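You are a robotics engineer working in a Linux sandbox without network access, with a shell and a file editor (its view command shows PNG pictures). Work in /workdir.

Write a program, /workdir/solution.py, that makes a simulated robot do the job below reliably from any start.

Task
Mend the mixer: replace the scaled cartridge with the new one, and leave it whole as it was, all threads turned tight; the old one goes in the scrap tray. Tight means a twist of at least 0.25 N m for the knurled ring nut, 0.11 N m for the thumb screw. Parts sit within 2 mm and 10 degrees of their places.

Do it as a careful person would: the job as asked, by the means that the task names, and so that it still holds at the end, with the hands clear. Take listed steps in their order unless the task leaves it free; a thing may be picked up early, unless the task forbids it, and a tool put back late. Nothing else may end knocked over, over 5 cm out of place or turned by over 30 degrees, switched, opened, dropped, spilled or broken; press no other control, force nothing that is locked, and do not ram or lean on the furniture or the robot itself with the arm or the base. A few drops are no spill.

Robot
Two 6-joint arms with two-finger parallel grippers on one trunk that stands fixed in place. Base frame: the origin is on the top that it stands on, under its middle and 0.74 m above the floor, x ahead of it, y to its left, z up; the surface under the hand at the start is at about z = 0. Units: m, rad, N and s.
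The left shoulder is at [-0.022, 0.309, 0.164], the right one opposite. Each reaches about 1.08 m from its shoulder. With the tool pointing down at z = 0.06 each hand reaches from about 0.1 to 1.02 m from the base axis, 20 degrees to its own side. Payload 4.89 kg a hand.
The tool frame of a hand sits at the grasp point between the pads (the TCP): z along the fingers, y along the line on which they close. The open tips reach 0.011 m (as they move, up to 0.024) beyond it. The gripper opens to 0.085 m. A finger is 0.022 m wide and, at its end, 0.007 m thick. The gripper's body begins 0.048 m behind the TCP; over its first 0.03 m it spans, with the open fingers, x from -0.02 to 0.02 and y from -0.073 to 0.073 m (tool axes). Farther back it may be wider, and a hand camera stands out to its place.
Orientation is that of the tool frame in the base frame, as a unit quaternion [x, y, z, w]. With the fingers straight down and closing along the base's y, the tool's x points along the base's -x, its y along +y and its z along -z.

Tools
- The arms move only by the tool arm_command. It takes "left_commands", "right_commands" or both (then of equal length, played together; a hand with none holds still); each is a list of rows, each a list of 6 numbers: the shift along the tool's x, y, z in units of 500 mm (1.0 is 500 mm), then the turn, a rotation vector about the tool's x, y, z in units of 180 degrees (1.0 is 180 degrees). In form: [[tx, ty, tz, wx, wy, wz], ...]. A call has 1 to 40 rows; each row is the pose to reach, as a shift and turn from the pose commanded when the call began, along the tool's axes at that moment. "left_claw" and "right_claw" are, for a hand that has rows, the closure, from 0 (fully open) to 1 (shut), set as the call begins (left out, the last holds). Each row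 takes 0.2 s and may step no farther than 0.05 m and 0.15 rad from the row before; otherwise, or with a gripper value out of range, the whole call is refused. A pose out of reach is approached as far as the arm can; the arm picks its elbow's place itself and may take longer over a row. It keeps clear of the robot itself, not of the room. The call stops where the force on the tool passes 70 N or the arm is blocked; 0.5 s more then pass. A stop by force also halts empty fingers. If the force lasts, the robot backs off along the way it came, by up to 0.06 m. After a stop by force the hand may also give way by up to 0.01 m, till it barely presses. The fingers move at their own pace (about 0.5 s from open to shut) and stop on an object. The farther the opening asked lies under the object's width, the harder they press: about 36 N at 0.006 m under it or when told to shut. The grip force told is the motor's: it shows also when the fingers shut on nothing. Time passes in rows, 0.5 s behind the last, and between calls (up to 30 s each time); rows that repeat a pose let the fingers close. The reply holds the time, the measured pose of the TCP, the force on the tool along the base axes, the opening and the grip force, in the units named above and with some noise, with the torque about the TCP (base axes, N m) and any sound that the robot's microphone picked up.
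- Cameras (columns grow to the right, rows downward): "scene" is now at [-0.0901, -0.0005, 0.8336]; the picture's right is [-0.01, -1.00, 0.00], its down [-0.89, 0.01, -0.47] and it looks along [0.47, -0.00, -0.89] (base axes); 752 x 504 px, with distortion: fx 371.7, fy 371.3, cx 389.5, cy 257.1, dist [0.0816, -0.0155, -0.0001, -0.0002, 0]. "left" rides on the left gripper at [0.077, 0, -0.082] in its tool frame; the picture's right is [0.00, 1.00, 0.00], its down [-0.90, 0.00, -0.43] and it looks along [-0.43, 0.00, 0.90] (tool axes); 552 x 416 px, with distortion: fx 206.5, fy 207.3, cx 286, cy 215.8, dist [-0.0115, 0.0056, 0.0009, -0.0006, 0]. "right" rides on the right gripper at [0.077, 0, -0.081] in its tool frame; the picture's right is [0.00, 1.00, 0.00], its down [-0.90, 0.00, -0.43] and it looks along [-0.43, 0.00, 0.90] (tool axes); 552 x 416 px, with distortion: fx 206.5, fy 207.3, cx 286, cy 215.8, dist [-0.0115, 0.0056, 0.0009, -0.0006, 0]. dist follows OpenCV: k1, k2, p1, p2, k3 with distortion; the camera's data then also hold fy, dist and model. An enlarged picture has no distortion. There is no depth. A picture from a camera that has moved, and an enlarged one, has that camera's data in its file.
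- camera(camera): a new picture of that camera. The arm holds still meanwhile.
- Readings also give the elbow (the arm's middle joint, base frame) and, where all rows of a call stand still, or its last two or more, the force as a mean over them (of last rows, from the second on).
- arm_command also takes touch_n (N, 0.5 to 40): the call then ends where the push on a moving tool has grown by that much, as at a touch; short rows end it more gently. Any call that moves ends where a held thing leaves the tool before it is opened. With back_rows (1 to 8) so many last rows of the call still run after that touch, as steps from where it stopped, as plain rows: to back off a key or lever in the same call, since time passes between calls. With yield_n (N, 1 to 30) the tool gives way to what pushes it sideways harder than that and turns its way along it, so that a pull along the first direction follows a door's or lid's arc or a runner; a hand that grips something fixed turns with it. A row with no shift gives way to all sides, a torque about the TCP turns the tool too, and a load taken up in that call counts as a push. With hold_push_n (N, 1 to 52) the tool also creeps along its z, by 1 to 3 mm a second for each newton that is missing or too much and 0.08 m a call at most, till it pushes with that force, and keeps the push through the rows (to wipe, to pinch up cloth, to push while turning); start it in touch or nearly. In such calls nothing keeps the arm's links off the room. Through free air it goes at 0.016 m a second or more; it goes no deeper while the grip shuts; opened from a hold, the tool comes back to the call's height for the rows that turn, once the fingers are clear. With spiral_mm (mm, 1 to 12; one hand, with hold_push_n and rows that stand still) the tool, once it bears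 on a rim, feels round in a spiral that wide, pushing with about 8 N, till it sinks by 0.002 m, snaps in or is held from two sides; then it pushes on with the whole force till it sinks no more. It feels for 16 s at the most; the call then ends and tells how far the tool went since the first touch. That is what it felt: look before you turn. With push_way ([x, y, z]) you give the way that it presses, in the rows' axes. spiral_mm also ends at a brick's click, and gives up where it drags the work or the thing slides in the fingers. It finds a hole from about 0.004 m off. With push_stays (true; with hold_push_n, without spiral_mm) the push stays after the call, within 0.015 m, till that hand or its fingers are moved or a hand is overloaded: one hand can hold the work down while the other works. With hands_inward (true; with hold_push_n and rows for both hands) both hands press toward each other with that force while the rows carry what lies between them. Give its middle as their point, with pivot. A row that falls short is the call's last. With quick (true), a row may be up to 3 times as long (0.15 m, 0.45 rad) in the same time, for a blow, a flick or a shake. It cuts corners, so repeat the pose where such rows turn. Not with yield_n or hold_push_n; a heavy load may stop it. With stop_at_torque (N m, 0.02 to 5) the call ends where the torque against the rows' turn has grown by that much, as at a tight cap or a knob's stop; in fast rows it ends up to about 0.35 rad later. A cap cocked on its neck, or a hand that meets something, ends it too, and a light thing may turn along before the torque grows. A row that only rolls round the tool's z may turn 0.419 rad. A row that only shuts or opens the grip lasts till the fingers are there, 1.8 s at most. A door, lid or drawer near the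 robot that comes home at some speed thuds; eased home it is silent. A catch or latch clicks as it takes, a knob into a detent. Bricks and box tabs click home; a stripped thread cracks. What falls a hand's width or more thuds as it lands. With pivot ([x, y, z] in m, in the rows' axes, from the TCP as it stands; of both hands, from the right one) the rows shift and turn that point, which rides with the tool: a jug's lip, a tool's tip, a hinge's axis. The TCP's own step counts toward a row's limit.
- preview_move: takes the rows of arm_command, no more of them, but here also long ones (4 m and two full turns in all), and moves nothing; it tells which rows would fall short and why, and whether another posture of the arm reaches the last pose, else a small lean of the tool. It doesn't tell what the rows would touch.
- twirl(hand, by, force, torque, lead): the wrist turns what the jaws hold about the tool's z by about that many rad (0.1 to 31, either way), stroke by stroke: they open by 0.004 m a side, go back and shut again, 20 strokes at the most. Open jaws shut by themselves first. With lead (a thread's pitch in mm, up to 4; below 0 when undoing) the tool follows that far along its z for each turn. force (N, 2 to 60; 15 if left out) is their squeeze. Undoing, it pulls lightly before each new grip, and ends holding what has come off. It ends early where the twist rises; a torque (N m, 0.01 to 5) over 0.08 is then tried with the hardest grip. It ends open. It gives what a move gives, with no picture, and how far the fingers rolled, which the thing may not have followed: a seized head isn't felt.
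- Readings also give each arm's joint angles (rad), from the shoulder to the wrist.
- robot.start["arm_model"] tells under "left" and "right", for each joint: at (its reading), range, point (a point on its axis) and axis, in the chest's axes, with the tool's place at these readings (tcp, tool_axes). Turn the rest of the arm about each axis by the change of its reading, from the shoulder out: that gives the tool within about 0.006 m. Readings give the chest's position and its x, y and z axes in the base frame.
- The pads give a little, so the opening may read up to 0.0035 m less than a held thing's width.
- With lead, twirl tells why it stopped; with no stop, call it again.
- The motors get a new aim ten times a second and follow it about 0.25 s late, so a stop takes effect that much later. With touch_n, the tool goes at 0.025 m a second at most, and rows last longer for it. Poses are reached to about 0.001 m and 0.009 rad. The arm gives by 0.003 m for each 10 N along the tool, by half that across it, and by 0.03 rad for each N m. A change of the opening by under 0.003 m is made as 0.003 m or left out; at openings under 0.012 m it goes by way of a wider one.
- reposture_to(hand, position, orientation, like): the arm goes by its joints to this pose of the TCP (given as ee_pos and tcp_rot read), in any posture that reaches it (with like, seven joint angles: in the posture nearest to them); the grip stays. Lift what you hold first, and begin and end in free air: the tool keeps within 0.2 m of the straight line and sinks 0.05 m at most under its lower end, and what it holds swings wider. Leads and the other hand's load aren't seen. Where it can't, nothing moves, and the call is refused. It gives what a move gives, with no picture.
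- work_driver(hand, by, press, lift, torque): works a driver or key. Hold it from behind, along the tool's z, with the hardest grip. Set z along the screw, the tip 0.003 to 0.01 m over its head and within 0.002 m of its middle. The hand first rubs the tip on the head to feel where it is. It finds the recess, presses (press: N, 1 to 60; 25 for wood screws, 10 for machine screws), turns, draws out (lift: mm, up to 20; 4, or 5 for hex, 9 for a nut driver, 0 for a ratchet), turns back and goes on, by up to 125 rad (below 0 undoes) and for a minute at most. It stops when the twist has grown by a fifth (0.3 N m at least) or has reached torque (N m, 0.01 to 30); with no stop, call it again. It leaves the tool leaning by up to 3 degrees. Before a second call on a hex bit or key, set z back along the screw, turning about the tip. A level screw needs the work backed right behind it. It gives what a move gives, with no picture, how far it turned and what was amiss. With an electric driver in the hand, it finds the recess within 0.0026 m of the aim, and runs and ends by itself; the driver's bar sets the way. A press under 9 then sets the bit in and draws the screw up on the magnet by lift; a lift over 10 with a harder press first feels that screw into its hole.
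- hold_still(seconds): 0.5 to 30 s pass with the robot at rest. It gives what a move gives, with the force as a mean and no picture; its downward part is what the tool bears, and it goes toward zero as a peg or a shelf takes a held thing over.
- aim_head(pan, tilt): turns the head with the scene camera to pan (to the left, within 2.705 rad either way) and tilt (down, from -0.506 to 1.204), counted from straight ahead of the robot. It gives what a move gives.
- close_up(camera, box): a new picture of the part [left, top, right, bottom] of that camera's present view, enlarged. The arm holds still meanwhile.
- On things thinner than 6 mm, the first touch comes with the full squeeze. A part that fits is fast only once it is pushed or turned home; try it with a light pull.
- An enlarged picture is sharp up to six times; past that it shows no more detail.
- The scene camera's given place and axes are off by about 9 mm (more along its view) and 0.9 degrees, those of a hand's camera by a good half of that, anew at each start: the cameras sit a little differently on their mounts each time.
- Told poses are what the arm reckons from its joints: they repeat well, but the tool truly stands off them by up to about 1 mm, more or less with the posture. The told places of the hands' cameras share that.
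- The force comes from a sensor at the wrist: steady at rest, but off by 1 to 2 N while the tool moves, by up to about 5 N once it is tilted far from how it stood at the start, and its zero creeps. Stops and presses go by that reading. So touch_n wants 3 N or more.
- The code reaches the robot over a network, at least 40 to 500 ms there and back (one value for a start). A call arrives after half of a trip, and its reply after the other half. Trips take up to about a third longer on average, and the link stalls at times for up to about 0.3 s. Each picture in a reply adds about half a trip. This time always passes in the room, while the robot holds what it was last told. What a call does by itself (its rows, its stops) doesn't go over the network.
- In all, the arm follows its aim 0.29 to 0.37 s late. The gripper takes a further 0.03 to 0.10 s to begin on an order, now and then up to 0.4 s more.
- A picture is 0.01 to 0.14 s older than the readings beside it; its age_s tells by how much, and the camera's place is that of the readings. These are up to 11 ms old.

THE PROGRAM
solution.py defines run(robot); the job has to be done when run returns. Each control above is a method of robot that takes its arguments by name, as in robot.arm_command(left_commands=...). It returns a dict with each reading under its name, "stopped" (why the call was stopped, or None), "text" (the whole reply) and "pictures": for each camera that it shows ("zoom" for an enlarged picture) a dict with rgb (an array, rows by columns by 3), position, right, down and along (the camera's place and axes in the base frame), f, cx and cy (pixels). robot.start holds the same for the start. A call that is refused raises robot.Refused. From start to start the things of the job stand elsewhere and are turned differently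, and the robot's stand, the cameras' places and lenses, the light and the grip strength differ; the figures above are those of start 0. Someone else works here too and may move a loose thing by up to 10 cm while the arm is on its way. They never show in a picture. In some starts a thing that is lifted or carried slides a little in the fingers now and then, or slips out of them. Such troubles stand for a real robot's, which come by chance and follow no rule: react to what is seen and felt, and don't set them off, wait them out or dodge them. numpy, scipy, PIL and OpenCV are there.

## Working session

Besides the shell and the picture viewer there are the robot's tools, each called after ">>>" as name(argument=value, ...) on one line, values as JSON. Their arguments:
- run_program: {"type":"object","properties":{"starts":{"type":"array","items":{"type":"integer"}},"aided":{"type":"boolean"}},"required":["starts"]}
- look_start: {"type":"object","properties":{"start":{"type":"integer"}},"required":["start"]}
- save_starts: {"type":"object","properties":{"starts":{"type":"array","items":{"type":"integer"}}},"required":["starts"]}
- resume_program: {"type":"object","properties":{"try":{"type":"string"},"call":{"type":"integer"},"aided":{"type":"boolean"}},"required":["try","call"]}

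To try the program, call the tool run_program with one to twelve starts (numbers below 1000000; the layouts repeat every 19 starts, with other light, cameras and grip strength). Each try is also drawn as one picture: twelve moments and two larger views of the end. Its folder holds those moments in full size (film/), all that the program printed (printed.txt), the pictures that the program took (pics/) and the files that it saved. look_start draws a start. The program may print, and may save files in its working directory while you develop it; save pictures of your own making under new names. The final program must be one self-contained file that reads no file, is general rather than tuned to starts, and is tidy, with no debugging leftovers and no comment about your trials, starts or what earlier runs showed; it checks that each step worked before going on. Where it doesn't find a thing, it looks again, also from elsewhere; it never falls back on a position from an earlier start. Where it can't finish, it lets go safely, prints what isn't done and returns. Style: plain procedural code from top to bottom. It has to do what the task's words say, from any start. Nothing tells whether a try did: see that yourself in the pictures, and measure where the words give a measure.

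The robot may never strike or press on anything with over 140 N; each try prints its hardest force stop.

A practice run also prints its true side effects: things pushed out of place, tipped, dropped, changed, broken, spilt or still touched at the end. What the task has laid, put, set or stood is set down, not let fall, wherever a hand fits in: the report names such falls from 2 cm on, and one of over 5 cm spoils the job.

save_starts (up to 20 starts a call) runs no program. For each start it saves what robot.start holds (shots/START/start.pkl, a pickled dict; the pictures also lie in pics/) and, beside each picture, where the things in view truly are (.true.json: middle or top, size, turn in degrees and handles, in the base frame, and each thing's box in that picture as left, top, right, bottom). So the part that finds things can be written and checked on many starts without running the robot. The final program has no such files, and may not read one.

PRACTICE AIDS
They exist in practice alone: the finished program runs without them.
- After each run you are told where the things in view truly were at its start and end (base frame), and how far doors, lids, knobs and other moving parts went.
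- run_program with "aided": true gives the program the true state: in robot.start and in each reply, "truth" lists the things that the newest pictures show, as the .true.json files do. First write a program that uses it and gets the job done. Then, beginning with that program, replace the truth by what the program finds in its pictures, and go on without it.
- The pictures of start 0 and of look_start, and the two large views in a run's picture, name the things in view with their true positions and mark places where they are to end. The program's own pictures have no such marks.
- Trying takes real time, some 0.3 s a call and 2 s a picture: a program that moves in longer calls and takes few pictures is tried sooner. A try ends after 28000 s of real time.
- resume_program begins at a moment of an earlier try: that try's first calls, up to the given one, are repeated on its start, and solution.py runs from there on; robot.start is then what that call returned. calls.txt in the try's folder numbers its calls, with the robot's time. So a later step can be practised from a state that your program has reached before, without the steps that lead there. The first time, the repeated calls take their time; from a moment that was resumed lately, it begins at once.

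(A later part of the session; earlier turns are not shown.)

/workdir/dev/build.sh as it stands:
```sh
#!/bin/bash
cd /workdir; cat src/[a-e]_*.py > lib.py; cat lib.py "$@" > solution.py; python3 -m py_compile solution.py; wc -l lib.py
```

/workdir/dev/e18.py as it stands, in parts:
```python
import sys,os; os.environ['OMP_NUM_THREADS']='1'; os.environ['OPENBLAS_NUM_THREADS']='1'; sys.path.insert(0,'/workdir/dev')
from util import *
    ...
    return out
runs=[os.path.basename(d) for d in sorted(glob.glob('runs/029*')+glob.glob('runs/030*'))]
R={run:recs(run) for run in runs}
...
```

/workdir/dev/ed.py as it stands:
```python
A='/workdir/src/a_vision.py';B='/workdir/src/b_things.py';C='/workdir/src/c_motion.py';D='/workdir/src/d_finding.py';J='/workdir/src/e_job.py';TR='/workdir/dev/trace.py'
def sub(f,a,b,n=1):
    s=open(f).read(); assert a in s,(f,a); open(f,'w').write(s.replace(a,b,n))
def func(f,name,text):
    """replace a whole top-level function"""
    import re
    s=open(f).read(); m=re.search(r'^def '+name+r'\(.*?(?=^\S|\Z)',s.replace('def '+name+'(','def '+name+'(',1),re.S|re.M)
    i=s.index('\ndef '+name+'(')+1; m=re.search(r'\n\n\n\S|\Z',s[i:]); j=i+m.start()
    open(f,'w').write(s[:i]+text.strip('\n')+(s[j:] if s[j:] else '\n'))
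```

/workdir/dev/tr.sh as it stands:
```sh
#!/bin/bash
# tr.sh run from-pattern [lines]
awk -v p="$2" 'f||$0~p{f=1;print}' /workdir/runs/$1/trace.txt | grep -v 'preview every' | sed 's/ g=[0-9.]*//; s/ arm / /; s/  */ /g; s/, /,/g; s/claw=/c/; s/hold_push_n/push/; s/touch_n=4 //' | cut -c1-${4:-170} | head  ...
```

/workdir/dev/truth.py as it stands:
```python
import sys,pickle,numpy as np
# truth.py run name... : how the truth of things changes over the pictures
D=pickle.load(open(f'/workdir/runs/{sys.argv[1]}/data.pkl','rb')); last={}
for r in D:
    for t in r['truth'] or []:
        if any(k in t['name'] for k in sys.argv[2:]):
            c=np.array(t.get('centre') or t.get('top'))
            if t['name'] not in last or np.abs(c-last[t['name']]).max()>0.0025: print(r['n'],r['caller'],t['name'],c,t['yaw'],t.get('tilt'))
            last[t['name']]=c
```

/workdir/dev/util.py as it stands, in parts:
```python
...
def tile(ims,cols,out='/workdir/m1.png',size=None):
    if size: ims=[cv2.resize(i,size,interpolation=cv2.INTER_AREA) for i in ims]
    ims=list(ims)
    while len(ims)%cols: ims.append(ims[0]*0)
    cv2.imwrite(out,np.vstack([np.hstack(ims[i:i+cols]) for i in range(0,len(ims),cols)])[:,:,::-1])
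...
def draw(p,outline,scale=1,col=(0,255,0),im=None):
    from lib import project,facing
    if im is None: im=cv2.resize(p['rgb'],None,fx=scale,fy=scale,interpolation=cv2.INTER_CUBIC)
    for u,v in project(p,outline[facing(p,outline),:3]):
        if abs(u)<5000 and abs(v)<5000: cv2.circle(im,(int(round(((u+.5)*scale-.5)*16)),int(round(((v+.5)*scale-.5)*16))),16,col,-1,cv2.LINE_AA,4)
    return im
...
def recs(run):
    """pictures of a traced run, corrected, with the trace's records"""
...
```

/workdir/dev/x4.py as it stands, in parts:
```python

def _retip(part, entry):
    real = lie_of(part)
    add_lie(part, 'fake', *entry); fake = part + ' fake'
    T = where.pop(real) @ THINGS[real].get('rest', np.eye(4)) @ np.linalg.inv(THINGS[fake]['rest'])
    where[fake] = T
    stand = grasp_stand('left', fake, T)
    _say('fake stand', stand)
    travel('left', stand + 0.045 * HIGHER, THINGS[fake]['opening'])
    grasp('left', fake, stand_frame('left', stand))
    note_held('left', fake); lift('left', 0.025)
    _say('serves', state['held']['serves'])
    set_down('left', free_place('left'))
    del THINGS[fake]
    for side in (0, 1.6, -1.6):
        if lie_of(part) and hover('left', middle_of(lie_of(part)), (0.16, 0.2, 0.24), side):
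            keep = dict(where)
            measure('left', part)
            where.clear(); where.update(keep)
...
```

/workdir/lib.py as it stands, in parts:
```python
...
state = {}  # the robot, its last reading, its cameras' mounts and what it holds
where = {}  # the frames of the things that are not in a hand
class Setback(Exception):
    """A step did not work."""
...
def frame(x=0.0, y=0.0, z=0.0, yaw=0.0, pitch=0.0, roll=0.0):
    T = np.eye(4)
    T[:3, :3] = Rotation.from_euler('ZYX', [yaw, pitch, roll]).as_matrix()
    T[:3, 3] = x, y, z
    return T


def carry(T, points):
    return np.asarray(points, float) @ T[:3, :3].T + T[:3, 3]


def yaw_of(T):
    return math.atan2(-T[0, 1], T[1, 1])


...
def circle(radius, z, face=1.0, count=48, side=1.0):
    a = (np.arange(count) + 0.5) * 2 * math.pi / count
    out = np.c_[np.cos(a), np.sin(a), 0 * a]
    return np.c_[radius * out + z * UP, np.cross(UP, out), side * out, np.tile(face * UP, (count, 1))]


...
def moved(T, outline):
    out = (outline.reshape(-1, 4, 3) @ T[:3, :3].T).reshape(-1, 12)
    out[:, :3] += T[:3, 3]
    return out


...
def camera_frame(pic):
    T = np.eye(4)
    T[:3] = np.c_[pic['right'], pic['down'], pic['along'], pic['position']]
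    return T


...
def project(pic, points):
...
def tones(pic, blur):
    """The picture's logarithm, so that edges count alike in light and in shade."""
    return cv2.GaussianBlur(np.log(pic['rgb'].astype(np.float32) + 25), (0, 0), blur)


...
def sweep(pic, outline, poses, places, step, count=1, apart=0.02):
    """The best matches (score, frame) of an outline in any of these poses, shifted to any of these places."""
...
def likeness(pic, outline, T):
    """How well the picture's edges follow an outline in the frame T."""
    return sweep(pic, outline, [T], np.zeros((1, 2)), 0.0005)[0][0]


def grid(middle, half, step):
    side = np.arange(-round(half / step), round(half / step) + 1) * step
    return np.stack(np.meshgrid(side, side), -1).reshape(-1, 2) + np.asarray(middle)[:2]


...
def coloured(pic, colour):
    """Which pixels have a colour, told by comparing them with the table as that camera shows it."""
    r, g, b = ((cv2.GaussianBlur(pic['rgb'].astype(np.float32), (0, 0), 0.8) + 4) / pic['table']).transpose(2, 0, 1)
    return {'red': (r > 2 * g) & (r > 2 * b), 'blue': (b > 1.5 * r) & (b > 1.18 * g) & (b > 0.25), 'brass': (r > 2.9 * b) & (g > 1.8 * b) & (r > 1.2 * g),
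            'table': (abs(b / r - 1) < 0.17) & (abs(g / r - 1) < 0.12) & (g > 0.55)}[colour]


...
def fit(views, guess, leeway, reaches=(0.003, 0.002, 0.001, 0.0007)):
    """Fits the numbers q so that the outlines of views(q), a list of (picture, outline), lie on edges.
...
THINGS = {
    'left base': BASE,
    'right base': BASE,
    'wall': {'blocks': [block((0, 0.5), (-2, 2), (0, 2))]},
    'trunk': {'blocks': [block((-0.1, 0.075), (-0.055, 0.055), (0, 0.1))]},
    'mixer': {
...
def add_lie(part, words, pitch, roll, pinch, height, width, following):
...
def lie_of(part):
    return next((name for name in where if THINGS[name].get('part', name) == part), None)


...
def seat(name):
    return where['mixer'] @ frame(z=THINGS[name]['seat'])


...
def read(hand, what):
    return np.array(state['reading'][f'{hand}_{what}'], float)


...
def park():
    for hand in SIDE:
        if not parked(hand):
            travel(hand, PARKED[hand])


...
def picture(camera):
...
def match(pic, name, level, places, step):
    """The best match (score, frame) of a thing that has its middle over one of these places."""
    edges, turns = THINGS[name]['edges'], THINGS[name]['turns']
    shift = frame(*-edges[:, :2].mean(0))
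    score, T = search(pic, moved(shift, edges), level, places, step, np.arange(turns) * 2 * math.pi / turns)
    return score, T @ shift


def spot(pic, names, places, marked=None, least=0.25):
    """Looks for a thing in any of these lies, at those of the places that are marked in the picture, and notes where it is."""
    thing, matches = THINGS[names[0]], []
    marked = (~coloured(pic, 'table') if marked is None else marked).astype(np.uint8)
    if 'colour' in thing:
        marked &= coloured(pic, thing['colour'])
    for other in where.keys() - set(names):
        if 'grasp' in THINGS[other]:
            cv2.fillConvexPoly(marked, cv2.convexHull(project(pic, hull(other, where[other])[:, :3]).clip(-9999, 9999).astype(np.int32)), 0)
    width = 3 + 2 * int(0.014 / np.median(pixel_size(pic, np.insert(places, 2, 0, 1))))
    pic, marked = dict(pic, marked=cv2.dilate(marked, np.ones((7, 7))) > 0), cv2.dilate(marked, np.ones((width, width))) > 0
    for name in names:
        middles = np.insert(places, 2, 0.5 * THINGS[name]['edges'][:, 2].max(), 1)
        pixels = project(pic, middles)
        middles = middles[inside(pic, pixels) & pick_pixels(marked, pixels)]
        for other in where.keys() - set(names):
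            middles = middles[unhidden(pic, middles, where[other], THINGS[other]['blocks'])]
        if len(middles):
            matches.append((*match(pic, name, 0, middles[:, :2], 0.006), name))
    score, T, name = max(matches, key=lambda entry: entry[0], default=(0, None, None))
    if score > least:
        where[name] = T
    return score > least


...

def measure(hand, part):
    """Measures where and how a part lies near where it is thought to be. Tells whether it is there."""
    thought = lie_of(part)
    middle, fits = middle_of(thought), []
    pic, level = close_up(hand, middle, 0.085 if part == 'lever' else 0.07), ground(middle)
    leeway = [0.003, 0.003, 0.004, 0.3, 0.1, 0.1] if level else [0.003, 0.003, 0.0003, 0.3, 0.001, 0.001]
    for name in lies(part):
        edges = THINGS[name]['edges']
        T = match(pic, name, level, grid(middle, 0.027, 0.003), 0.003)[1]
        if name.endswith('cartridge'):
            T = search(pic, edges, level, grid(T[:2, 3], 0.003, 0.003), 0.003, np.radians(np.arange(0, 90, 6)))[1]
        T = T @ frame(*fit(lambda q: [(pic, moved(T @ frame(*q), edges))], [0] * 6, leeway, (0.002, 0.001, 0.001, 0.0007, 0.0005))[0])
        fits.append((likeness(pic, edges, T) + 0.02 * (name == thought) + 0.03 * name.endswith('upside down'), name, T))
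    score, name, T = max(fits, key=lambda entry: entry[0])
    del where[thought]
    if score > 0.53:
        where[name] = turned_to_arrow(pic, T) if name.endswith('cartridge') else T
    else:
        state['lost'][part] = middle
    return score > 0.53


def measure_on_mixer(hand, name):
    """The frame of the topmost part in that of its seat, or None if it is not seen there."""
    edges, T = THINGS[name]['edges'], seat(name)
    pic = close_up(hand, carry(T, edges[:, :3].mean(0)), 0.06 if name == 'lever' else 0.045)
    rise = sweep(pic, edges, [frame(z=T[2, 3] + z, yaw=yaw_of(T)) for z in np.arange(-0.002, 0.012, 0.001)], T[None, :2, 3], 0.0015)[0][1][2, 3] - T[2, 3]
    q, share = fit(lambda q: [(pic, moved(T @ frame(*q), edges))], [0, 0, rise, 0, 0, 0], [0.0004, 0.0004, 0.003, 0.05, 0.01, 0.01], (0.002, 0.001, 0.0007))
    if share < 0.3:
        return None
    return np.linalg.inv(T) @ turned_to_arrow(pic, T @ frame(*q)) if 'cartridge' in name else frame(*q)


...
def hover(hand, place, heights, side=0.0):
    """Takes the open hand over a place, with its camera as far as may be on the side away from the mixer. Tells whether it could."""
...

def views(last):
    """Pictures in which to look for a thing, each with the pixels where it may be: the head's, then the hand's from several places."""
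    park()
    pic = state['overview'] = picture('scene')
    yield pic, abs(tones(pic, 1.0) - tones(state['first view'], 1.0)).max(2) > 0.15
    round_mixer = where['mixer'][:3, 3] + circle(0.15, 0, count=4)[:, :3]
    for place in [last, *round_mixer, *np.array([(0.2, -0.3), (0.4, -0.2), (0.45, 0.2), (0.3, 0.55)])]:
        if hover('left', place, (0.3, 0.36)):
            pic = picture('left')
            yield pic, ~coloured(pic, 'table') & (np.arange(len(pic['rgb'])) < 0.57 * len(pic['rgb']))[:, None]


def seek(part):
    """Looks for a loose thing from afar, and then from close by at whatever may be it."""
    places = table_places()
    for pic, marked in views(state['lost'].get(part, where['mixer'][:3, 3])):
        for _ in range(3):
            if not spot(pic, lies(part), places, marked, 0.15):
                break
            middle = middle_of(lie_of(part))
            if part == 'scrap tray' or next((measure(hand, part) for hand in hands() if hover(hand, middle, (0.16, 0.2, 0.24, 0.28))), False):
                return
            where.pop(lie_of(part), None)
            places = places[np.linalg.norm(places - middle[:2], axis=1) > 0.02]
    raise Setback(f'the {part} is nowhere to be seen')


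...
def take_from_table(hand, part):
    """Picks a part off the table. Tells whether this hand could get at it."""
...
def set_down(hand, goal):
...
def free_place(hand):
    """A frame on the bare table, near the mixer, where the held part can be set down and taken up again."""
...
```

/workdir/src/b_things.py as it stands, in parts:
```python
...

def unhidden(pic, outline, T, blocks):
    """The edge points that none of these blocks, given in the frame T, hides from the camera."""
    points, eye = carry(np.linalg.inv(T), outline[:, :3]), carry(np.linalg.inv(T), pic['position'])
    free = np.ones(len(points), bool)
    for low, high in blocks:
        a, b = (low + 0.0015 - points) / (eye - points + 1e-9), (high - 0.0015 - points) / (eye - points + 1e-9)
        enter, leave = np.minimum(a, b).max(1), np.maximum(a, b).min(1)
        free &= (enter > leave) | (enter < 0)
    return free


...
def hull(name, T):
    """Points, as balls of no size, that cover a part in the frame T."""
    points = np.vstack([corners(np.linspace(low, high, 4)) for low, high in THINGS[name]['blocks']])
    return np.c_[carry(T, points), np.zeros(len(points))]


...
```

```bash
cd /workdir; dev/tr.sh 031_start107 'fake stand' 45 200 | grep -v "search\|fit"; dev/tr.sh 031_start108 'fake stand' 30 200; python3 dev/truth.py 031_start107 shroud
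```

```text
fake stand [ 0.0629 0.3154 0.0228 -2.0986 -0.52 ]
 #77 t=172.3 n=26 c0.082 p=[383.1 305.4 67.6] y=-120.1 l=-30 F=[0.1,0.7,0.3] Tz=-0.01 w=0.0792 
 #78 t=175.4 n=12 p=[383.2 305.4 22.7] y=-120.1 l=-30 F=[0.8,0.9,0.3] Tz=-0.03 w=0.0792 
 #79 t=176.9 n=2 c1.0 p=[383.2 305.5 22.8] y=-120.6 l=-30 F=[0.8,0.6,0.5] Tz=-0.04 w=0.058 
 #80 t=178.1 n=2 p=[383.1 305.4 47.9] y=-120.6 l=-30 F=[0.5,0.9,-0.6] Tz=-0.04 w=0.058 
serves True
free_place left
 -> free_place <[400. 280. 0.] yaw -91.0 tilt 0.0> 
set_down left
 #83 t=185.4 n=29 p=[397.2 293.2 147.3] y=49.0 F=[0.1,0.0,-0.3] Tz=0.0 w=0.058 
 #84 t=189.6 n=17 p=[399.8 289.9 80.4] y=89.5 l=60 F=[1.9,1.2,0.3] Tz=-0.22 w=0.058 
measure_in_hand
 #85 close_up left chrome shroud:[400 277 74]y147t90
 -> measure_in_hand None <[ 6.4 0.1 23. ] yaw -0.3 tilt 30.0> world <[399.5 266.8 74.5] yaw 89.4 tilt 89.9>
 #86 t=193.5 n=18 p=[401. 289.7 35.3] y=88.9 l=60 F=[2.0,1.3,2.3] Tz=-0.19 w=0.058 row 15: TOUCH 
 #87 t=194.8 n=2 c0.082 p=[401. 289.7 35.3] y=88.9 l=60 F=[1.6,1.1,1.3] Tz=-0.19 w=0.0781 
 #88 t=196.3 n=4 p=[400.7 289.6 80. ] y=89.0 l=60 F=[2.4,1.2,0.5] Tz=-0.29 w=0.0781 
hover left
 #90 t=203.7 n=32 c0.0 p=[400.2 281.6 133.8] y=-80.3 F=[0.0,-0.3,-0.2] Tz=0.01 w=0.0847 
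 #91 t=205.8 n=7 c0.0 p=[399.4 278.9 160. ] y=-110.7 F=[-0.2,0.2,-0.3] Tz=-0.02 w=0.0847 
 -> hover True 
measure left shroud
 #92 close_up left chrome shroud:[398 277 29]y-1t90
 -> likeness 0.1714 
 -> likeness 0.5897 
 -> likeness 0.1719 
 -> measure True shroud on edge <[397.6 279.9 0. ] yaw -91.4 tilt 0.0>
hover left
 #94 t=211.0 n=16 c0.0 p=[400.3 279. 160.6] y=-19.3 F=[-0.3,-0.1,0.3] Tz=-0.02 w=0.0847 
 -> hover True 
measure left shroud
 #95 close_up left chrome shroud:[398 277 29]y-1t90
 -> likeness 0.1806 
fake stand [-0.0698 0.3703 0.0245 -0.686 0. ]
 #78 t=182.6 n=12 c0.082 p=[420.6 260. 69.7] y=-39.3 F=[0.0,-0.2,-0.4] Tz=0.0 w=0.0794 
 #79 t=186.0 n=12 p=[420.2 260.1 24.7] y=-39.3 F=[0.6,0.0,-0.3] Tz=0.01 w=0.0794 
 #80 t=187.6 n=2 c1.0 p=[420.1 260.1 24.8] y=-39.3 F=[-0.3,0.3,2.4] Tz=0.01 w=0.0579 
 #81 t=188.9 n=2 p=[420.2 259.9 49.4] y=-39.3 F=[0.7,0.2,-0.7] Tz=0.0 w=0.0579 
serves False
free_place left
 -> free_place <[420. 260. 0.] yaw -94.0 tilt 0.0> 
set_down left
 #84 t=192.6 n=12 p=[419.3 260.6 69.4] y=-93.7 F=[1.2,0.0,-0.7] Tz=0.0 w=0.0 row 10: the held thing left the tool 
 SETBACK in set_down the shroud fake slipped out of the fingers
 #85 t=194.1 n=2 c0.859 p=[419.2 260.6 69.4] y=-93.6 F=[0.9,-0.3,-0.8] Tz=-0.01 w=0.0122 
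 #86 t=195.7 n=3 p=[419.3 260.6 99.6] y=-93.6 F=[0.3,0.4,-1.0] Tz=-0.02 w=0.0122 
4 None chrome shroud [ 0.245 -0.13   0.161] -90.0 0
68 None chrome shroud [ 0.245 -0.13   0.222] -90.0 0
72 ('measure_in_hand',) chrome shroud [0.381 0.299 0.055] -120.0 0
85 ('measure_in_hand',) chrome shroud [0.4   0.277 0.074] 147.0 90
92 ('measure', 'left', 'shroud') chrome shroud [0.398 0.277 0.029] -1.0 90
113 ('measure_in_hand',) chrome shroud [0.36  0.303 0.074] -175.0 90
```

```bash
cd /workdir; python3 - <<'EOF'
s=open('dev/x4.py').read()
a=s.index("def _retip"); b=s.index("    for side in (0, 1.6")
s=s[:a]+'''_lies = lies
_FAKE = {}
def lies(part): return [_FAKE[part]] if part in _FAKE else [n for n in _lies(part) if 'fake' not in n]
def _retip(part, entry):
    fake = part + ' fake'
    if part not in _FAKE:
        real = lie_of(part)
        add_lie(part, 'fake', *entry); _FAKE[part] = fake
        if real == 'shroud': THINGS[fake]['turns'] = 1
        where[fake] = where.pop(real) @ THINGS[real].get('rest', np.eye(4)) @ np.linalg.inv(THINGS[fake]['rest'])
    while lie_of(part) in (None, fake):
        if not state['held'] and not take_from_table('left', part): raise Setback('no grasp')
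        set_down('left', free_place('left'))
    del THINGS[fake], _FAKE[part]
'''+s[b:]
open('dev/x4.py','w').write(s)
EOF
dev/build.sh dev/trace.py dev/x4.py
```

```text
1373 lib.py
```

>>> run_program(starts=[107,109], aided=true)

```text
start 107: the program ran to its end; ended at 597 s after 616 calls; force stops 0; side effects: none; picture: runs/032_start107/film.png
truly, at the start (base frame, m): new cartridge middle [0.214, -0.257, 0.042], turned -167.0 degrees; mixer lever middle [0.245, -0.091, 0.188], turned -90.0 degrees; chrome shroud middle [0.245, -0.13, 0.161], turned -90.0 degrees; thumb screw middle [0.245, -0.13, 0.199], turned -90.0 degrees; scrap top [0.26, 0.16, 0.004], turned -90.0 degrees; leaflet middle [0.471, -0.015, 0.133], turned -91.0 degrees
truly, at the end (base frame, m): new cartridge middle [0.214, -0.257, 0.042], turned -167.0 degrees; mixer lever middle [0.043, -0.19, 0.013], turned 15.0 degrees; knurled ring nut middle [0.245, -0.13, 0.158], turned -90.0 degrees; chrome shroud middle [0.395, 0.283, 0.029], turned -13.0 degrees; thumb screw middle [0.081, -0.18, 0.024], turned -180.0 degrees; scaled cartridge middle [0.245, -0.13, 0.153], turned -90.0 degrees; scrap top [0.26, 0.16, 0.004], turned -90.0 degrees
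While trying to shroud on edge: the shroud fake slipped out of the fingers.
While trying to shroud on edge: the shroud is nowhere to be seen.
While trying to shroud on edge: the shroud is nowhere to be seen.
While trying to shroud on edge: the shroud is nowhere to be seen.
Not done: shroud on edge; shroud upside down; seek shroud; lever on end; lever on side; seek lever; lever back; shroud back.
calls 616 time 597.0

start 109: the program ran to its end; ended at 297 s after 117 calls; force stops 0; side effects: none; picture: runs/032_start109/film.png
truly, at the start (base frame, m): new cartridge middle [0.253, -0.202, 0.042], turned 160.0 degrees; mixer lever middle [0.245, -0.041, 0.188], turned -90.0 degrees; chrome shroud middle [0.245, -0.08, 0.161], turned -90.0 degrees; thumb screw middle [0.245, -0.08, 0.199], turned -90.0 degrees; scrap top [0.26, 0.21, 0.004], turned -90.0 degrees; leaflet middle [0.502, -0.066, 0.133], turned -99.0 degrees
truly, at the end (base frame, m): new cartridge middle [0.253, -0.202, 0.042], turned 160.0 degrees; mixer lever middle [0.021, -0.189, 0.013], turned 13.0 degrees; knurled ring nut middle [0.245, -0.08, 0.158], turned -90.0 degrees; chrome shroud middle [0.424, 0.237, 0.029], turned -7.0 degrees; thumb screw middle [0.06, -0.18, 0.024], turned 177.0 degrees; scaled cartridge middle [0.245, -0.08, 0.153], turned -90.0 degrees; scrap top [0.26, 0.21, 0.004], turned -90.0 degrees
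While trying to shroud upside down: no grasp.
While trying to shroud upside down: no grasp.
While trying to shroud upside down: no grasp.
While trying to shroud upside down: no grasp.
Not done: shroud upside down; seek shroud; lever on end; lever on side; seek lever; lever back; shroud back.
calls 117 time 296.5
```

```bash
cd /workdir; dev/tr.sh 032_start107 'take_from_table left shroud' 60 200 | grep -v "search\|fit"; dev/tr.sh 032_start109 'take_from_table left shroud' 110 200 | grep -v "search\|fit"
```

```text
take_from_table left shroud
 #76 preview left hand would fall short: row 17 (row 17: the would meet the robot's body; short by 0.037 m and 0.0 rad; no clear posture reaches the last pose 
 #78 t=169.3 n=20 c0.082 p=[377.9 306.5 68. ] y=-72.4 l=-30 F=[0.8,0.8,1.0] Tz=-0.07 w=0.0792 
measure left shroud
 #79 close_up left chrome shroud:[381 300 11]y-119t0
 -> likeness 0.7047 
 -> measure True shroud fake <[381. 300.3 0.1] yaw -0.9 tilt 0.0>
 #81 t=172.9 n=12 p=[379.5 306.2 22.4] y=-72.4 l=-30 F=[1.0,0.6,0.8] Tz=-0.08 w=0.0792 
 #82 t=174.9 n=2 c1.0 p=[379.4 306.3 22.4] y=-72.4 l=-30 F=[0.5,0.9,0.9] Tz=-0.05 w=0.058 
 #83 t=176.0 n=2 p=[379.4 306.2 47.6] y=-72.4 l=-30 F=[1.2,1.0,0.1] Tz=-0.11 w=0.058 
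 -> take_from_table True 
free_place left
 -> free_place <[400. 280. 0.] yaw -91.1 tilt 0.0> 
set_down left
 #86 t=182.9 n=40 p=[400.1 289.4 149.5] y=88.5 l=3 F=[-0.2,0.1,0.4] Tz=-0.01 w=0.0 row 29: the held thing left the tool heard: thud
 SETBACK in set_down the shroud fake slipped out of the fingers
 #87 t=184.2 n=2 c0.859 p=[400. 289.5 149.4] y=88.6 l=3 F=[-0.3,0.0,0.1] Tz=-0.01 w=0.012 
 #88 t=185.5 n=3 p=[399.9 289.5 179.4] y=88.6 l=3 F=[0.2,0.2,-0.2] Tz=-0.03 w=0.012 
take_from_table left shroud
seek shroud
 #89 t=191.1 n=24 p=[-63.6 254.3 576.1] y=-82.5 F=[-0.4,-0.1,-0.4] Tz=-0.01 w=0.012 
 #90 t=192.6 n=4 p=[-74.2 269.4 600.2] y=-90.0 F=[-0.4,-0.7,-0.1] Tz=-0.02 w=0.012 
 #91 camera scene chrome shroud:[395 283 29]y-13t90
spot
 -> spot True shroud fake <[398. 292. 0.] yaw -0.0 tilt 0.0>
hover left
 #93 t=198.1 n=21 c0.0 p=[398.8 293.1 161.3] y=-110.1 F=[-0.4,-0.3,0.3] Tz=-0.01 w=0.0847 
 -> hover True 
measure left shroud
 #94 close_up left chrome shroud:[395 283 29]y-13t90
 -> likeness 0.1819 
 -> measure False 
spot
 -> spot True shroud fake <[ 86. -172. 0.] yaw -0.0 tilt 0.0>
hover left
 #96 t=204.4 n=24 c0.0 p=[ 86.2 -172.8 161.2] y=15.2 F=[-0.6,0.1,-0.2] Tz=0.03 w=0.0847 
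 -> hover True 
measure left shroud
 #97 close_up left chrome shroud:[395 283 29]y-13t90
 -> likeness 0.2250 
 -> measure False 
spot
 -> spot True shroud fake <[ 98. -182. 0.] yaw -0.0 tilt 0.0>
hover left
 #99 t=206.8 n=5 c0.0 p=[ 98.3 -181.8 160.1] y=19.5 F=[-0.7,0.4,0.6] Tz=0.0 w=0.0847 
 -> hover True 
measure left shroud
 #100 close_up left chrome shroud:[395 283 29]y-13t90
 -> likeness 0.2574 
take_from_table left shroud
 #77 t=196.8 n=24 c0.082 p=[422.1 266.2 68.2] y=-108.8 l=-30 F=[-0.4,1.3,0.3] Tz=0.05 w=0.0792 
measure left shroud
 #78 close_up left chrome shroud:[421 260 11]y-129t0
 -> likeness 0.5839 
 -> measure True shroud fake <[421. 259.7 -0. ] yaw 3.4 tilt 0.0>
 #80 t=201.6 n=12 p=[423.7 266.4 22.3] y=-108.8 l=-30 F=[-0.3,0.9,0.4] Tz=0.02 w=0.0792 
 #81 t=203.4 n=2 c1.0 p=[423.5 266.5 22.6] y=-108.9 l=-30 F=[-0.3,1.0,0.3] Tz=0.03 w=0.058 
 #82 t=205.0 n=3 p=[423.1 266.5 47.7] y=-108.7 l=-30 F=[-0.3,0.6,-1.0] Tz=-0.01 w=0.058 
 -> take_from_table True 
free_place left
 -> free_place <[420. 240. 0.] yaw -97.1 tilt 0.0> 
set_down left
 #85 t=213.4 n=30 p=[422. 249.8 147.2] y=66.7 F=[0.3,0.0,0.2] Tz=0.02 w=0.058 
 #86 t=217.3 n=14 p=[421. 250.3 81.6] y=83.2 l=60 F=[-0.8,2.7,1.1] Tz=0.1 w=0.058 
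measure_in_hand
 #87 close_up left chrome shroud:[420 239 74]y-6t90
 -> measure_in_hand None <[ 5.2 0.1 23.3] yaw 0.0 tilt 29.9> world <[418.3 227.7 74.3] yaw 83.2 tilt 89.6>
 #88 t=222.3 n=18 p=[421.8 249.5 36.4] y=82.7 l=60 F=[-0.8,2.4,1.9] Tz=0.11 w=0.058 row 15: TOUCH 
 #89 t=223.9 n=2 c0.082 p=[421.7 249.5 36.4] y=82.7 l=60 F=[-0.9,2.2,1.2] Tz=0.11 w=0.078 
 #90 t=225.8 n=4 p=[421.3 249.3 81.1] y=82.7 l=60 F=[-0.6,2.5,0.7] Tz=0.05 w=0.078 
hover left
 #92 t=233.8 n=32 c0.0 p=[421.1 240.6 134.5] y=-87.9 F=[0.4,0.2,-0.3] Tz=0.03 w=0.0852 
 #93 t=236.4 n=7 c0.0 p=[419.1 239.6 160.2] y=-118.8 F=[0.5,-0.2,-0.2] Tz=0.0 w=0.0852 
 -> hover True 
measure left shroud
 #94 close_up left chrome shroud:[424 237 29]y-7t90
 -> likeness 0.1908 
 -> likeness 0.6042 
 -> likeness 0.1112 
 -> measure True shroud on edge <[424.2 239.2 0. ] yaw -97.4 tilt 0.0>
hover left
 #96 t=242.7 n=16 c0.0 p=[419.9 239.7 159.9] y=-26.8 F=[0.1,0.0,0.0] Tz=0.01 w=0.0852 
 -> hover True 
measure left shroud
 #97 close_up left chrome shroud:[424 237 29]y-7t90
 -> likeness 0.1877 
 -> likeness 0.4201 
 -> likeness 0.1343 
 -> measure False 
hover left
 #99 t=250.9 n=24 c0.0 p=[419.9 239. 159.4] y=149.5 F=[0.3,0.4,0.3] Tz=0.04 w=0.0852 
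 #100 t=252.5 n=3 c0.0 p=[419.6 238.9 160.5] y=149.9 F=[0.1,0.1,-0.1] Tz=0.02 w=0.0852 
 -> hover True 
measure left shroud
 #101 close_up left chrome shroud:[424 237 29]y-7t90
 -> likeness 0.1606 
 -> likeness 0.5210 
 -> likeness 0.1633 
 -> measure True shroud on edge <[423.7 234.2 -0. ] yaw 82.5 tilt 0.0>
take_from_table left shroud
 #103 t=259.4 n=18 c0.082 p=[419.6 234.1 84.7] y=82.8 l=-29 F=[1.2,-0.9,1.6] Tz=0.17 w=0.078 
measure left shroud
 #104 close_up left chrome shroud:[424 237 29]y-7t90
 -> likeness 0.4976 
 -> measure False 
seek shroud
 #105 t=267.6 n=29 p=[-76.3 268.8 598.3] y=-89.8 F=[0.7,0.0,-0.2] Tz=0.03 w=0.078 
 #106 t=269.3 n=3 p=[-75. 269.6 599.9] y=-89.9 F=[0.6,-0.2,0.0] Tz=0.03 w=0.078 
 #107 camera scene chrome shroud:[424 237 29]y-7t90
spot
 -> spot True shroud fake <[ 306.2 -139.2 0. ] yaw 77.0 tilt 0.0>
hover left
 #109 t=279.0 n=28 c0.0 p=[ 304.3 -141.1 159.2] y=163.8 F=[0.7,0.1,-0.1] Tz=0.03 w=0.0852 
 -> hover True 
measure left shroud
 #110 close_up left chrome shroud:[424 237 29]y-7t90
 -> likeness 0.5595 
 -> measure True shroud fake <[ 282.2 -142.4 10.5] yaw -89.8 tilt 2.7>
 -> take_from_table False 
 #111 t=281.7 n=2 c0.0 p=[ 304.3 -141. 159.3] y=163.8 F=[0.4,0.0,0.2] Tz=0.04 w=0.0852 
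 #112 t=283.4 n=3 p=[ 304.2 -141.2 189.8] y=163.8 F=[0.1,-0.3,0.1] Tz=0.02 w=0.0852 
take_from_table left shroud
 -> take_from_table False 
 #113 t=284.8 n=2 c0.0 p=[ 304.2 -141.3 189.7] y=163.8 F=[0.3,-0.2,-0.1] Tz=0.02 w=0.0852 
 #114 t=286.5 n=3 p=[ 304.2 -141.3 219.2] y=163.8 F=[0.2,-0.1,0.1] Tz=0.03 w=0.0852 
take_from_table left shroud
 -> take_from_table False 
 #115 t=288.0 n=2 c0.0 p=[ 304.3 -141.4 219.2] y=163.8 F=[0.1,0.0,0.2] Tz=0.02 w=0.0852 
 #116 t=289.7 n=3 p=[ 304.5 -140.5 249.7] y=163.8 F=[0.0,-0.5,0.1] Tz=0.04 w=0.0852 
take_from_table left shroud
 -> take_from_table False 
```

```bash
cd /workdir; cat > dev/e22.py <<'EOF'
import sys,os; sys.path.insert(0,'/workdir/dev')
from util import *
from lib import *
# e22.py lie scale run:n,n ...
TRUE={'ring':'knurled ring nut','leve':'mixer lever','thum':'thumb screw','shro':'chrome shroud','old ':'scaled cartridge','new ':'new cartridge'}
ims=[]; name=sys.argv[1]; k=float(sys.argv[2])
for a in sys.argv[3:]:
  run,ns=a.split(':'); R={r['n']:r for r in recs(run)}
  for n in map(int,ns.split(',')):
    r=R[n]; pic=r['pic']; t=r['true'][TRUE[name[:4]]]
    middle=np.array(t['centre']); edges=THINGS[name]['edges']
    s,T=match(pic,name,0,grid(middle,0.018,0.003),0.003)
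    q,share=fit(lambda q: [(pic, moved(T @ frame(*q), edges))], [0] * 6, [0.003, 0.003, 0.0003, 0.3, 0.001, 0.001], (0.002, 0.001, 0.001, 0.0007, 0.0005))
    T=T@frame(*q); print(n,t['centre'],t['yaw'],t['tilt'],round(s,2),round(share,2),round(likeness(pic,edges,T),2),np.round(T[:3,3],4),round(math.degrees(yaw_of(T))))
    im=draw(pic,moved(T,edges),k); u,v=(project(pic,middle)*k).astype(int)
    im=np.pad(im,((320,320),(320,320),(0,0)))[v:v+640,u:u+640]; ims.append(im)
tile(ims,3)
EOF
python3 dev/e22.py 'shroud on edge' 2.6 032_start109:94,97,101,104 031_start107:92,95
```

```text
94 [0.424, 0.237, 0.029] -7.0 90 0.46 0.83 0.6 [0.4242 0.2392 0.    ] -97
97 [0.424, 0.237, 0.029] -7.0 90 0.28 0.64 0.38 [ 0.4217  0.2399 -0.    ] -99
101 [0.424, 0.237, 0.029] -7.0 90 0.43 0.82 0.52 [ 0.4237  0.2342 -0.    ] 82
104 [0.424, 0.237, 0.029] -7.0 90 0.47 0.77 0.5 [ 0.4241  0.24   -0.    ] -97
92 [0.398, 0.277, 0.029] -1.0 90 0.44 0.81 0.59 [0.3976 0.2799 0.    ] -91
95 [0.398, 0.277, 0.029] -1.0 90 0.37 0.69 0.47 [ 0.3977  0.2802 -0.    ] -91
```

View /workdir/m1.png

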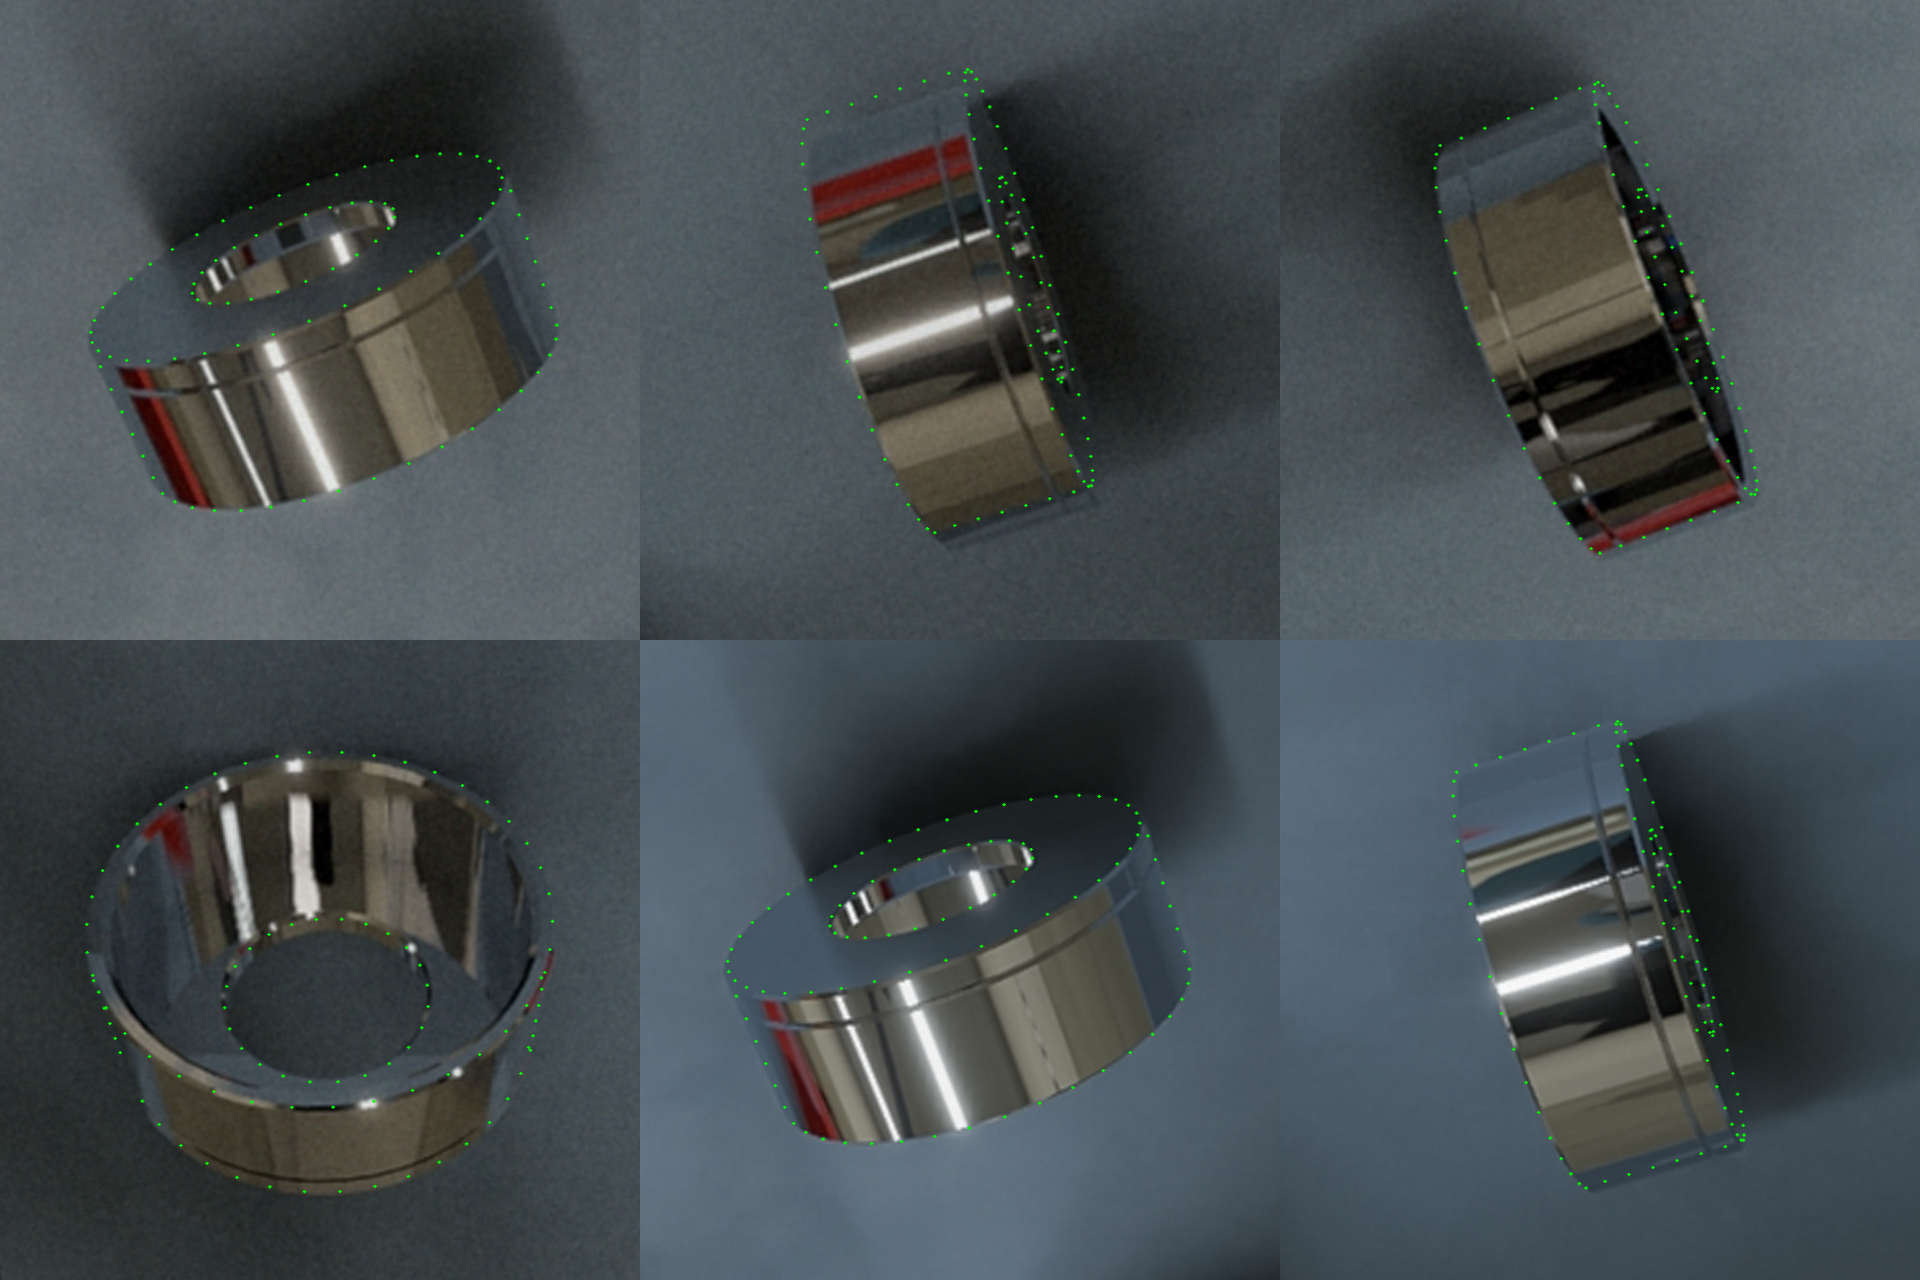

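```bash
cd /workdir; cat > /tmp/p.py <<'EOF'
import sys; sys.path.insert(0,'/workdir/dev')
from ed import *
func(B,'unhidden','''
def unhidden(pic, outline, T, blocks, grown=-0.0015):
    """The edge points that none of these blocks, given in the frame T, hides from the camera."""
    points, eye = carry(np.linalg.inv(T), outline[:, :3]), carry(np.linalg.inv(T), pic['position'])
    free = np.ones(len(points), bool)
    for low, high in blocks:
        a, b = (low - grown - points) / (eye - points + 1e-9), (high + grown - points) / (eye - points + 1e-9)
        enter, leave = np.minimum(a, b).max(1), np.maximum(a, b).min(1)
        free &= (enter <= leave) <= ((leave < 0) | (enter > 1))
    return free


def unexplained(pic, without, grown):
    """Which pixels show none of the things whose places are known, save the mixer's plate."""
    rows, columns = pic['rgb'].shape[:2]
    pixels = np.stack(np.meshgrid(np.arange(1.0, columns, 3), np.arange(1.0, rows, 3)), -1)
    lens = np.array([[pic['f'], 0, pic['cx']], [0, pic.get('fy', pic['f']), pic['cy']], [0, 0, 1]])
    rays = np.insert(cv2.undistortPoints(pixels.reshape(-1, 1, 2), lens, np.array(pic.get('dist', np.zeros(5))))[:, 0], 2, 1, 1) @ camera_frame(pic)[:3, :3].T
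    ends = pic['position'] + rays * pic['position'][2] / np.maximum(-rays[:, 2:], 0.05)
    free = np.all([unhidden(pic, ends, where[name], THINGS[name]['blocks'][name == 'mixer':], grown) for name in where.keys() - set(without)], 0)
    return cv2.resize(free.reshape(pixels.shape[:2]).astype(np.uint8), (columns, rows)) > 0
''')
sub(B,"        free &= (enter <= leave) <= ((leave < 0) | (enter > 1))","        free &= (enter > leave) | (enter < 0) | (enter > 1)")
sub(D,'''    for other in where.keys() - set(names):
        if 'grasp' in THINGS[other]:
            cv2.fillConvexPoly(marked, cv2.convexHull(project(pic, hull(other, where[other])[:, :3]).clip(-9999, 9999).astype(np.int32)), 0)
''','')
EOF
python3 /tmp/p.py; sed -n '/^def unhidden/,/^def unexpl/p' src/b_things.py
```

```text
def unhidden(pic, outline, T, blocks, grown=-0.0015):
    """The edge points that none of these blocks, given in the frame T, hides from the camera."""
    points, eye = carry(np.linalg.inv(T), outline[:, :3]), carry(np.linalg.inv(T), pic['position'])
    free = np.ones(len(points), bool)
    for low, high in blocks:
        a, b = (low - grown - points) / (eye - points + 1e-9), (high + grown - points) / (eye - points + 1e-9)
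        enter, leave = np.minimum(a, b).max(1), np.maximum(a, b).min(1)
        free &= (enter > leave) | (enter < 0) | (enter > 1)
    return free


def unexplained(pic, without, grown):
```

```bash
cd /workdir; cat > /tmp/p.py <<'EOF'
import sys; sys.path.insert(0,'/workdir/dev')
from ed import *
sub(B,"rays * pic['position'][2] / np.maximum","rays * (pic['position'][2] + 0.05) / np.maximum")
func(D,'views','''
def views(last):
    """Pictures in which to look for a thing, each with the pixels where it may be: the head's, then the hand's from several places."""
    park()
    pic = state['overview'] = picture('scene')
    yield pic, abs(tones(pic, 1.0) - tones(state['first view'], 1.0)).max(2) > 0.15
    round_mixer = where['mixer'][:3, 3] + circle(0.15, 0, count=4)[:, :3]
    for place in [last, *round_mixer, *np.array([(0.2, -0.3), (0.4, -0.2), (0.45, 0.2), (0.3, 0.55)])]:
        if hover('left', place, (0.3, 0.36)):
            pic = picture('left')
            yield pic, (np.arange(len(pic['rgb'])) < 0.57 * len(pic['rgb']))[:, None]
''')
sub(D,"        for _ in range(3):\n            if not spot(pic, lies(part), places, marked, 0.15):","        marked = marked & unexplained(pic, [], 0.008)\n        for _ in range(3):\n            if not spot(pic, lies(part), places, marked, 0.15):")
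sub(D,"def spot(pic, names, places, marked=None, least=0.25):","def spot(pic, names, places, marked=True, least=0.25):")
sub(D,"    marked = (~coloured(pic, 'table') if marked is None else marked).astype(np.uint8)\n","    marked = (marked & ~coloured(pic, 'table')).astype(np.uint8)\n")
sub(D,"next((measure(hand, part) for hand","next((measure(hand, part, True) for hand")
sub(D,"def measure(hand, part):","def measure(hand, part, wary=False):")
sub(D,'''"""Measures where and how a part lies near where it is thought to be. Tells whether it is there."""''','''"""Measures where and how a part lies near where it is thought to be, warily apart from other things. Tells whether it is there."""''')
sub(D,"    leeway = [0.003, 0.003, 0.004","    if wary:\n        pic['marked'] = unexplained(pic, [thought], 0.002)\n    leeway = [0.003, 0.003, 0.004")
sub(D,"if score > 0.53:","if score > 0.35:")
sub(D,"return score > 0.53","return score > 0.35")
EOF
python3 /tmp/p.py; dev/build.sh dev/trace.py dev/x4.py; cat > dev/e23.py <<'EOF'
import sys,os; os.environ['OMP_NUM_THREADS']='1'; os.environ['OPENBLAS_NUM_THREADS']='1'; sys.path.insert(0,'/workdir/dev')
from util import *
import lib; from lib import *
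import collections
ORDER=['new cartridge','ring nut','shroud','lever','thumb screw']
NAME={'lever':'mixer lever','shroud':'chrome shroud','ring nut':'knurled ring nut','thumb screw':'thumb screw','new cartridge':'new cartridge'}
res=collections.defaultdict(list)
for d in sorted(glob.glob('runs/025*')+glob.glob('runs/026*')+glob.glob('runs/029*')+glob.glob('runs/03*')):
  run=os.path.basename(d)
  for r in recs(run):
    if not r['caller'] or r['caller'][0]!='measure_on_mixer' or r['caller'][2] not in ORDER: continue
    pic=r['pic']; where.clear(); where.update(r['where'])
    k=ORDER.index(r['caller'][2])
    for name in ORDER[k:k+2]:
        edges,T=THINGS[name]['edges'],seat(name)
        rise = sweep(pic, edges, [frame(z=T[2, 3] + z, yaw=yaw_of(T)) for z in np.arange(-0.002, 0.012, 0.001)], T[None, :2, 3], 0.0015)[0][1][2, 3] - T[2, 3]
        q, share = fit(lambda q: [(pic, moved(T @ frame(*q), edges))], [0, 0, rise, 0, 0, 0], [0.0004, 0.0004, 0.003, 0.05, 0.01, 0.01], (0.002, 0.001, 0.0007))
        t=r['true'].get(NAME[name]); there=bool(t) and t['centre'][2]>0.1
        res[name,there].append((round(likeness(pic,edges,T@frame(*q)),2),round(share,2),run[:3]+run[9:],r['n']))
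for k in sorted(res):
    v=sorted(res[k]); print(k,len(v),*[' '.join(map(str,x))+' |' for x in (v[:5] if k[1] else v[::-1][:5])])
EOF
python3 dev/e23.py
```

```text
1384 lib.py
('lever', False) 12 0.1 0.18 0267 278 | 0.09 0.2 030102 238 | 0.02 0.11 0255 187 | 0.02 0.09 030105 322 | 0.01 0.12 02916 191 |
('lever', True) 9 0.62 0.62 0253 201 | 0.65 0.77 030102 283 | 0.66 0.72 0290 250 | 0.68 0.79 0255 232 | 0.69 0.71 02916 206 |
('new cartridge', False) 4 0.21 0.55 030104 133 | 0.21 0.52 030104 142 | 0.2 0.5 030104 151 | 0.16 0.56 0251 155 |
('new cartridge', True) 14 0.37 0.6 0290 135 | 0.47 0.71 0269 138 | 0.5 0.71 0266 138 | 0.53 0.72 0261 132 | 0.53 0.72 0292 141 |
('ring nut', False) 18 0.29 0.52 0267 148 | 0.29 0.5 0266 138 | 0.28 0.44 030102 168 | 0.24 0.47 0264 134 | 0.23 0.5 02916 135 |
('ring nut', True) 24 0.4 0.5 0261 326 | 0.45 0.59 0261 168 | 0.49 0.65 0255 171 | 0.5 0.51 030102 182 | 0.5 0.73 0266 173 |
('shroud', False) 24 0.35 0.5 030102 182 | 0.32 0.52 030105 293 | 0.3 0.51 0250 165 | 0.3 0.45 0266 173 | 0.3 0.45 0255 171 |
('shroud', True) 12 0.51 0.84 0262 391 | 0.54 0.76 0267 278 | 0.58 0.83 0253 184 | 0.58 0.84 030102 238 | 0.61 0.87 0292 197 |
('thumb screw', True) 22 0.54 0.68 02916 206 | 0.57 0.69 0292 215 | 0.57 0.8 0253 228 | 0.58 0.78 02916 234 | 0.58 0.79 030102 283 |
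```

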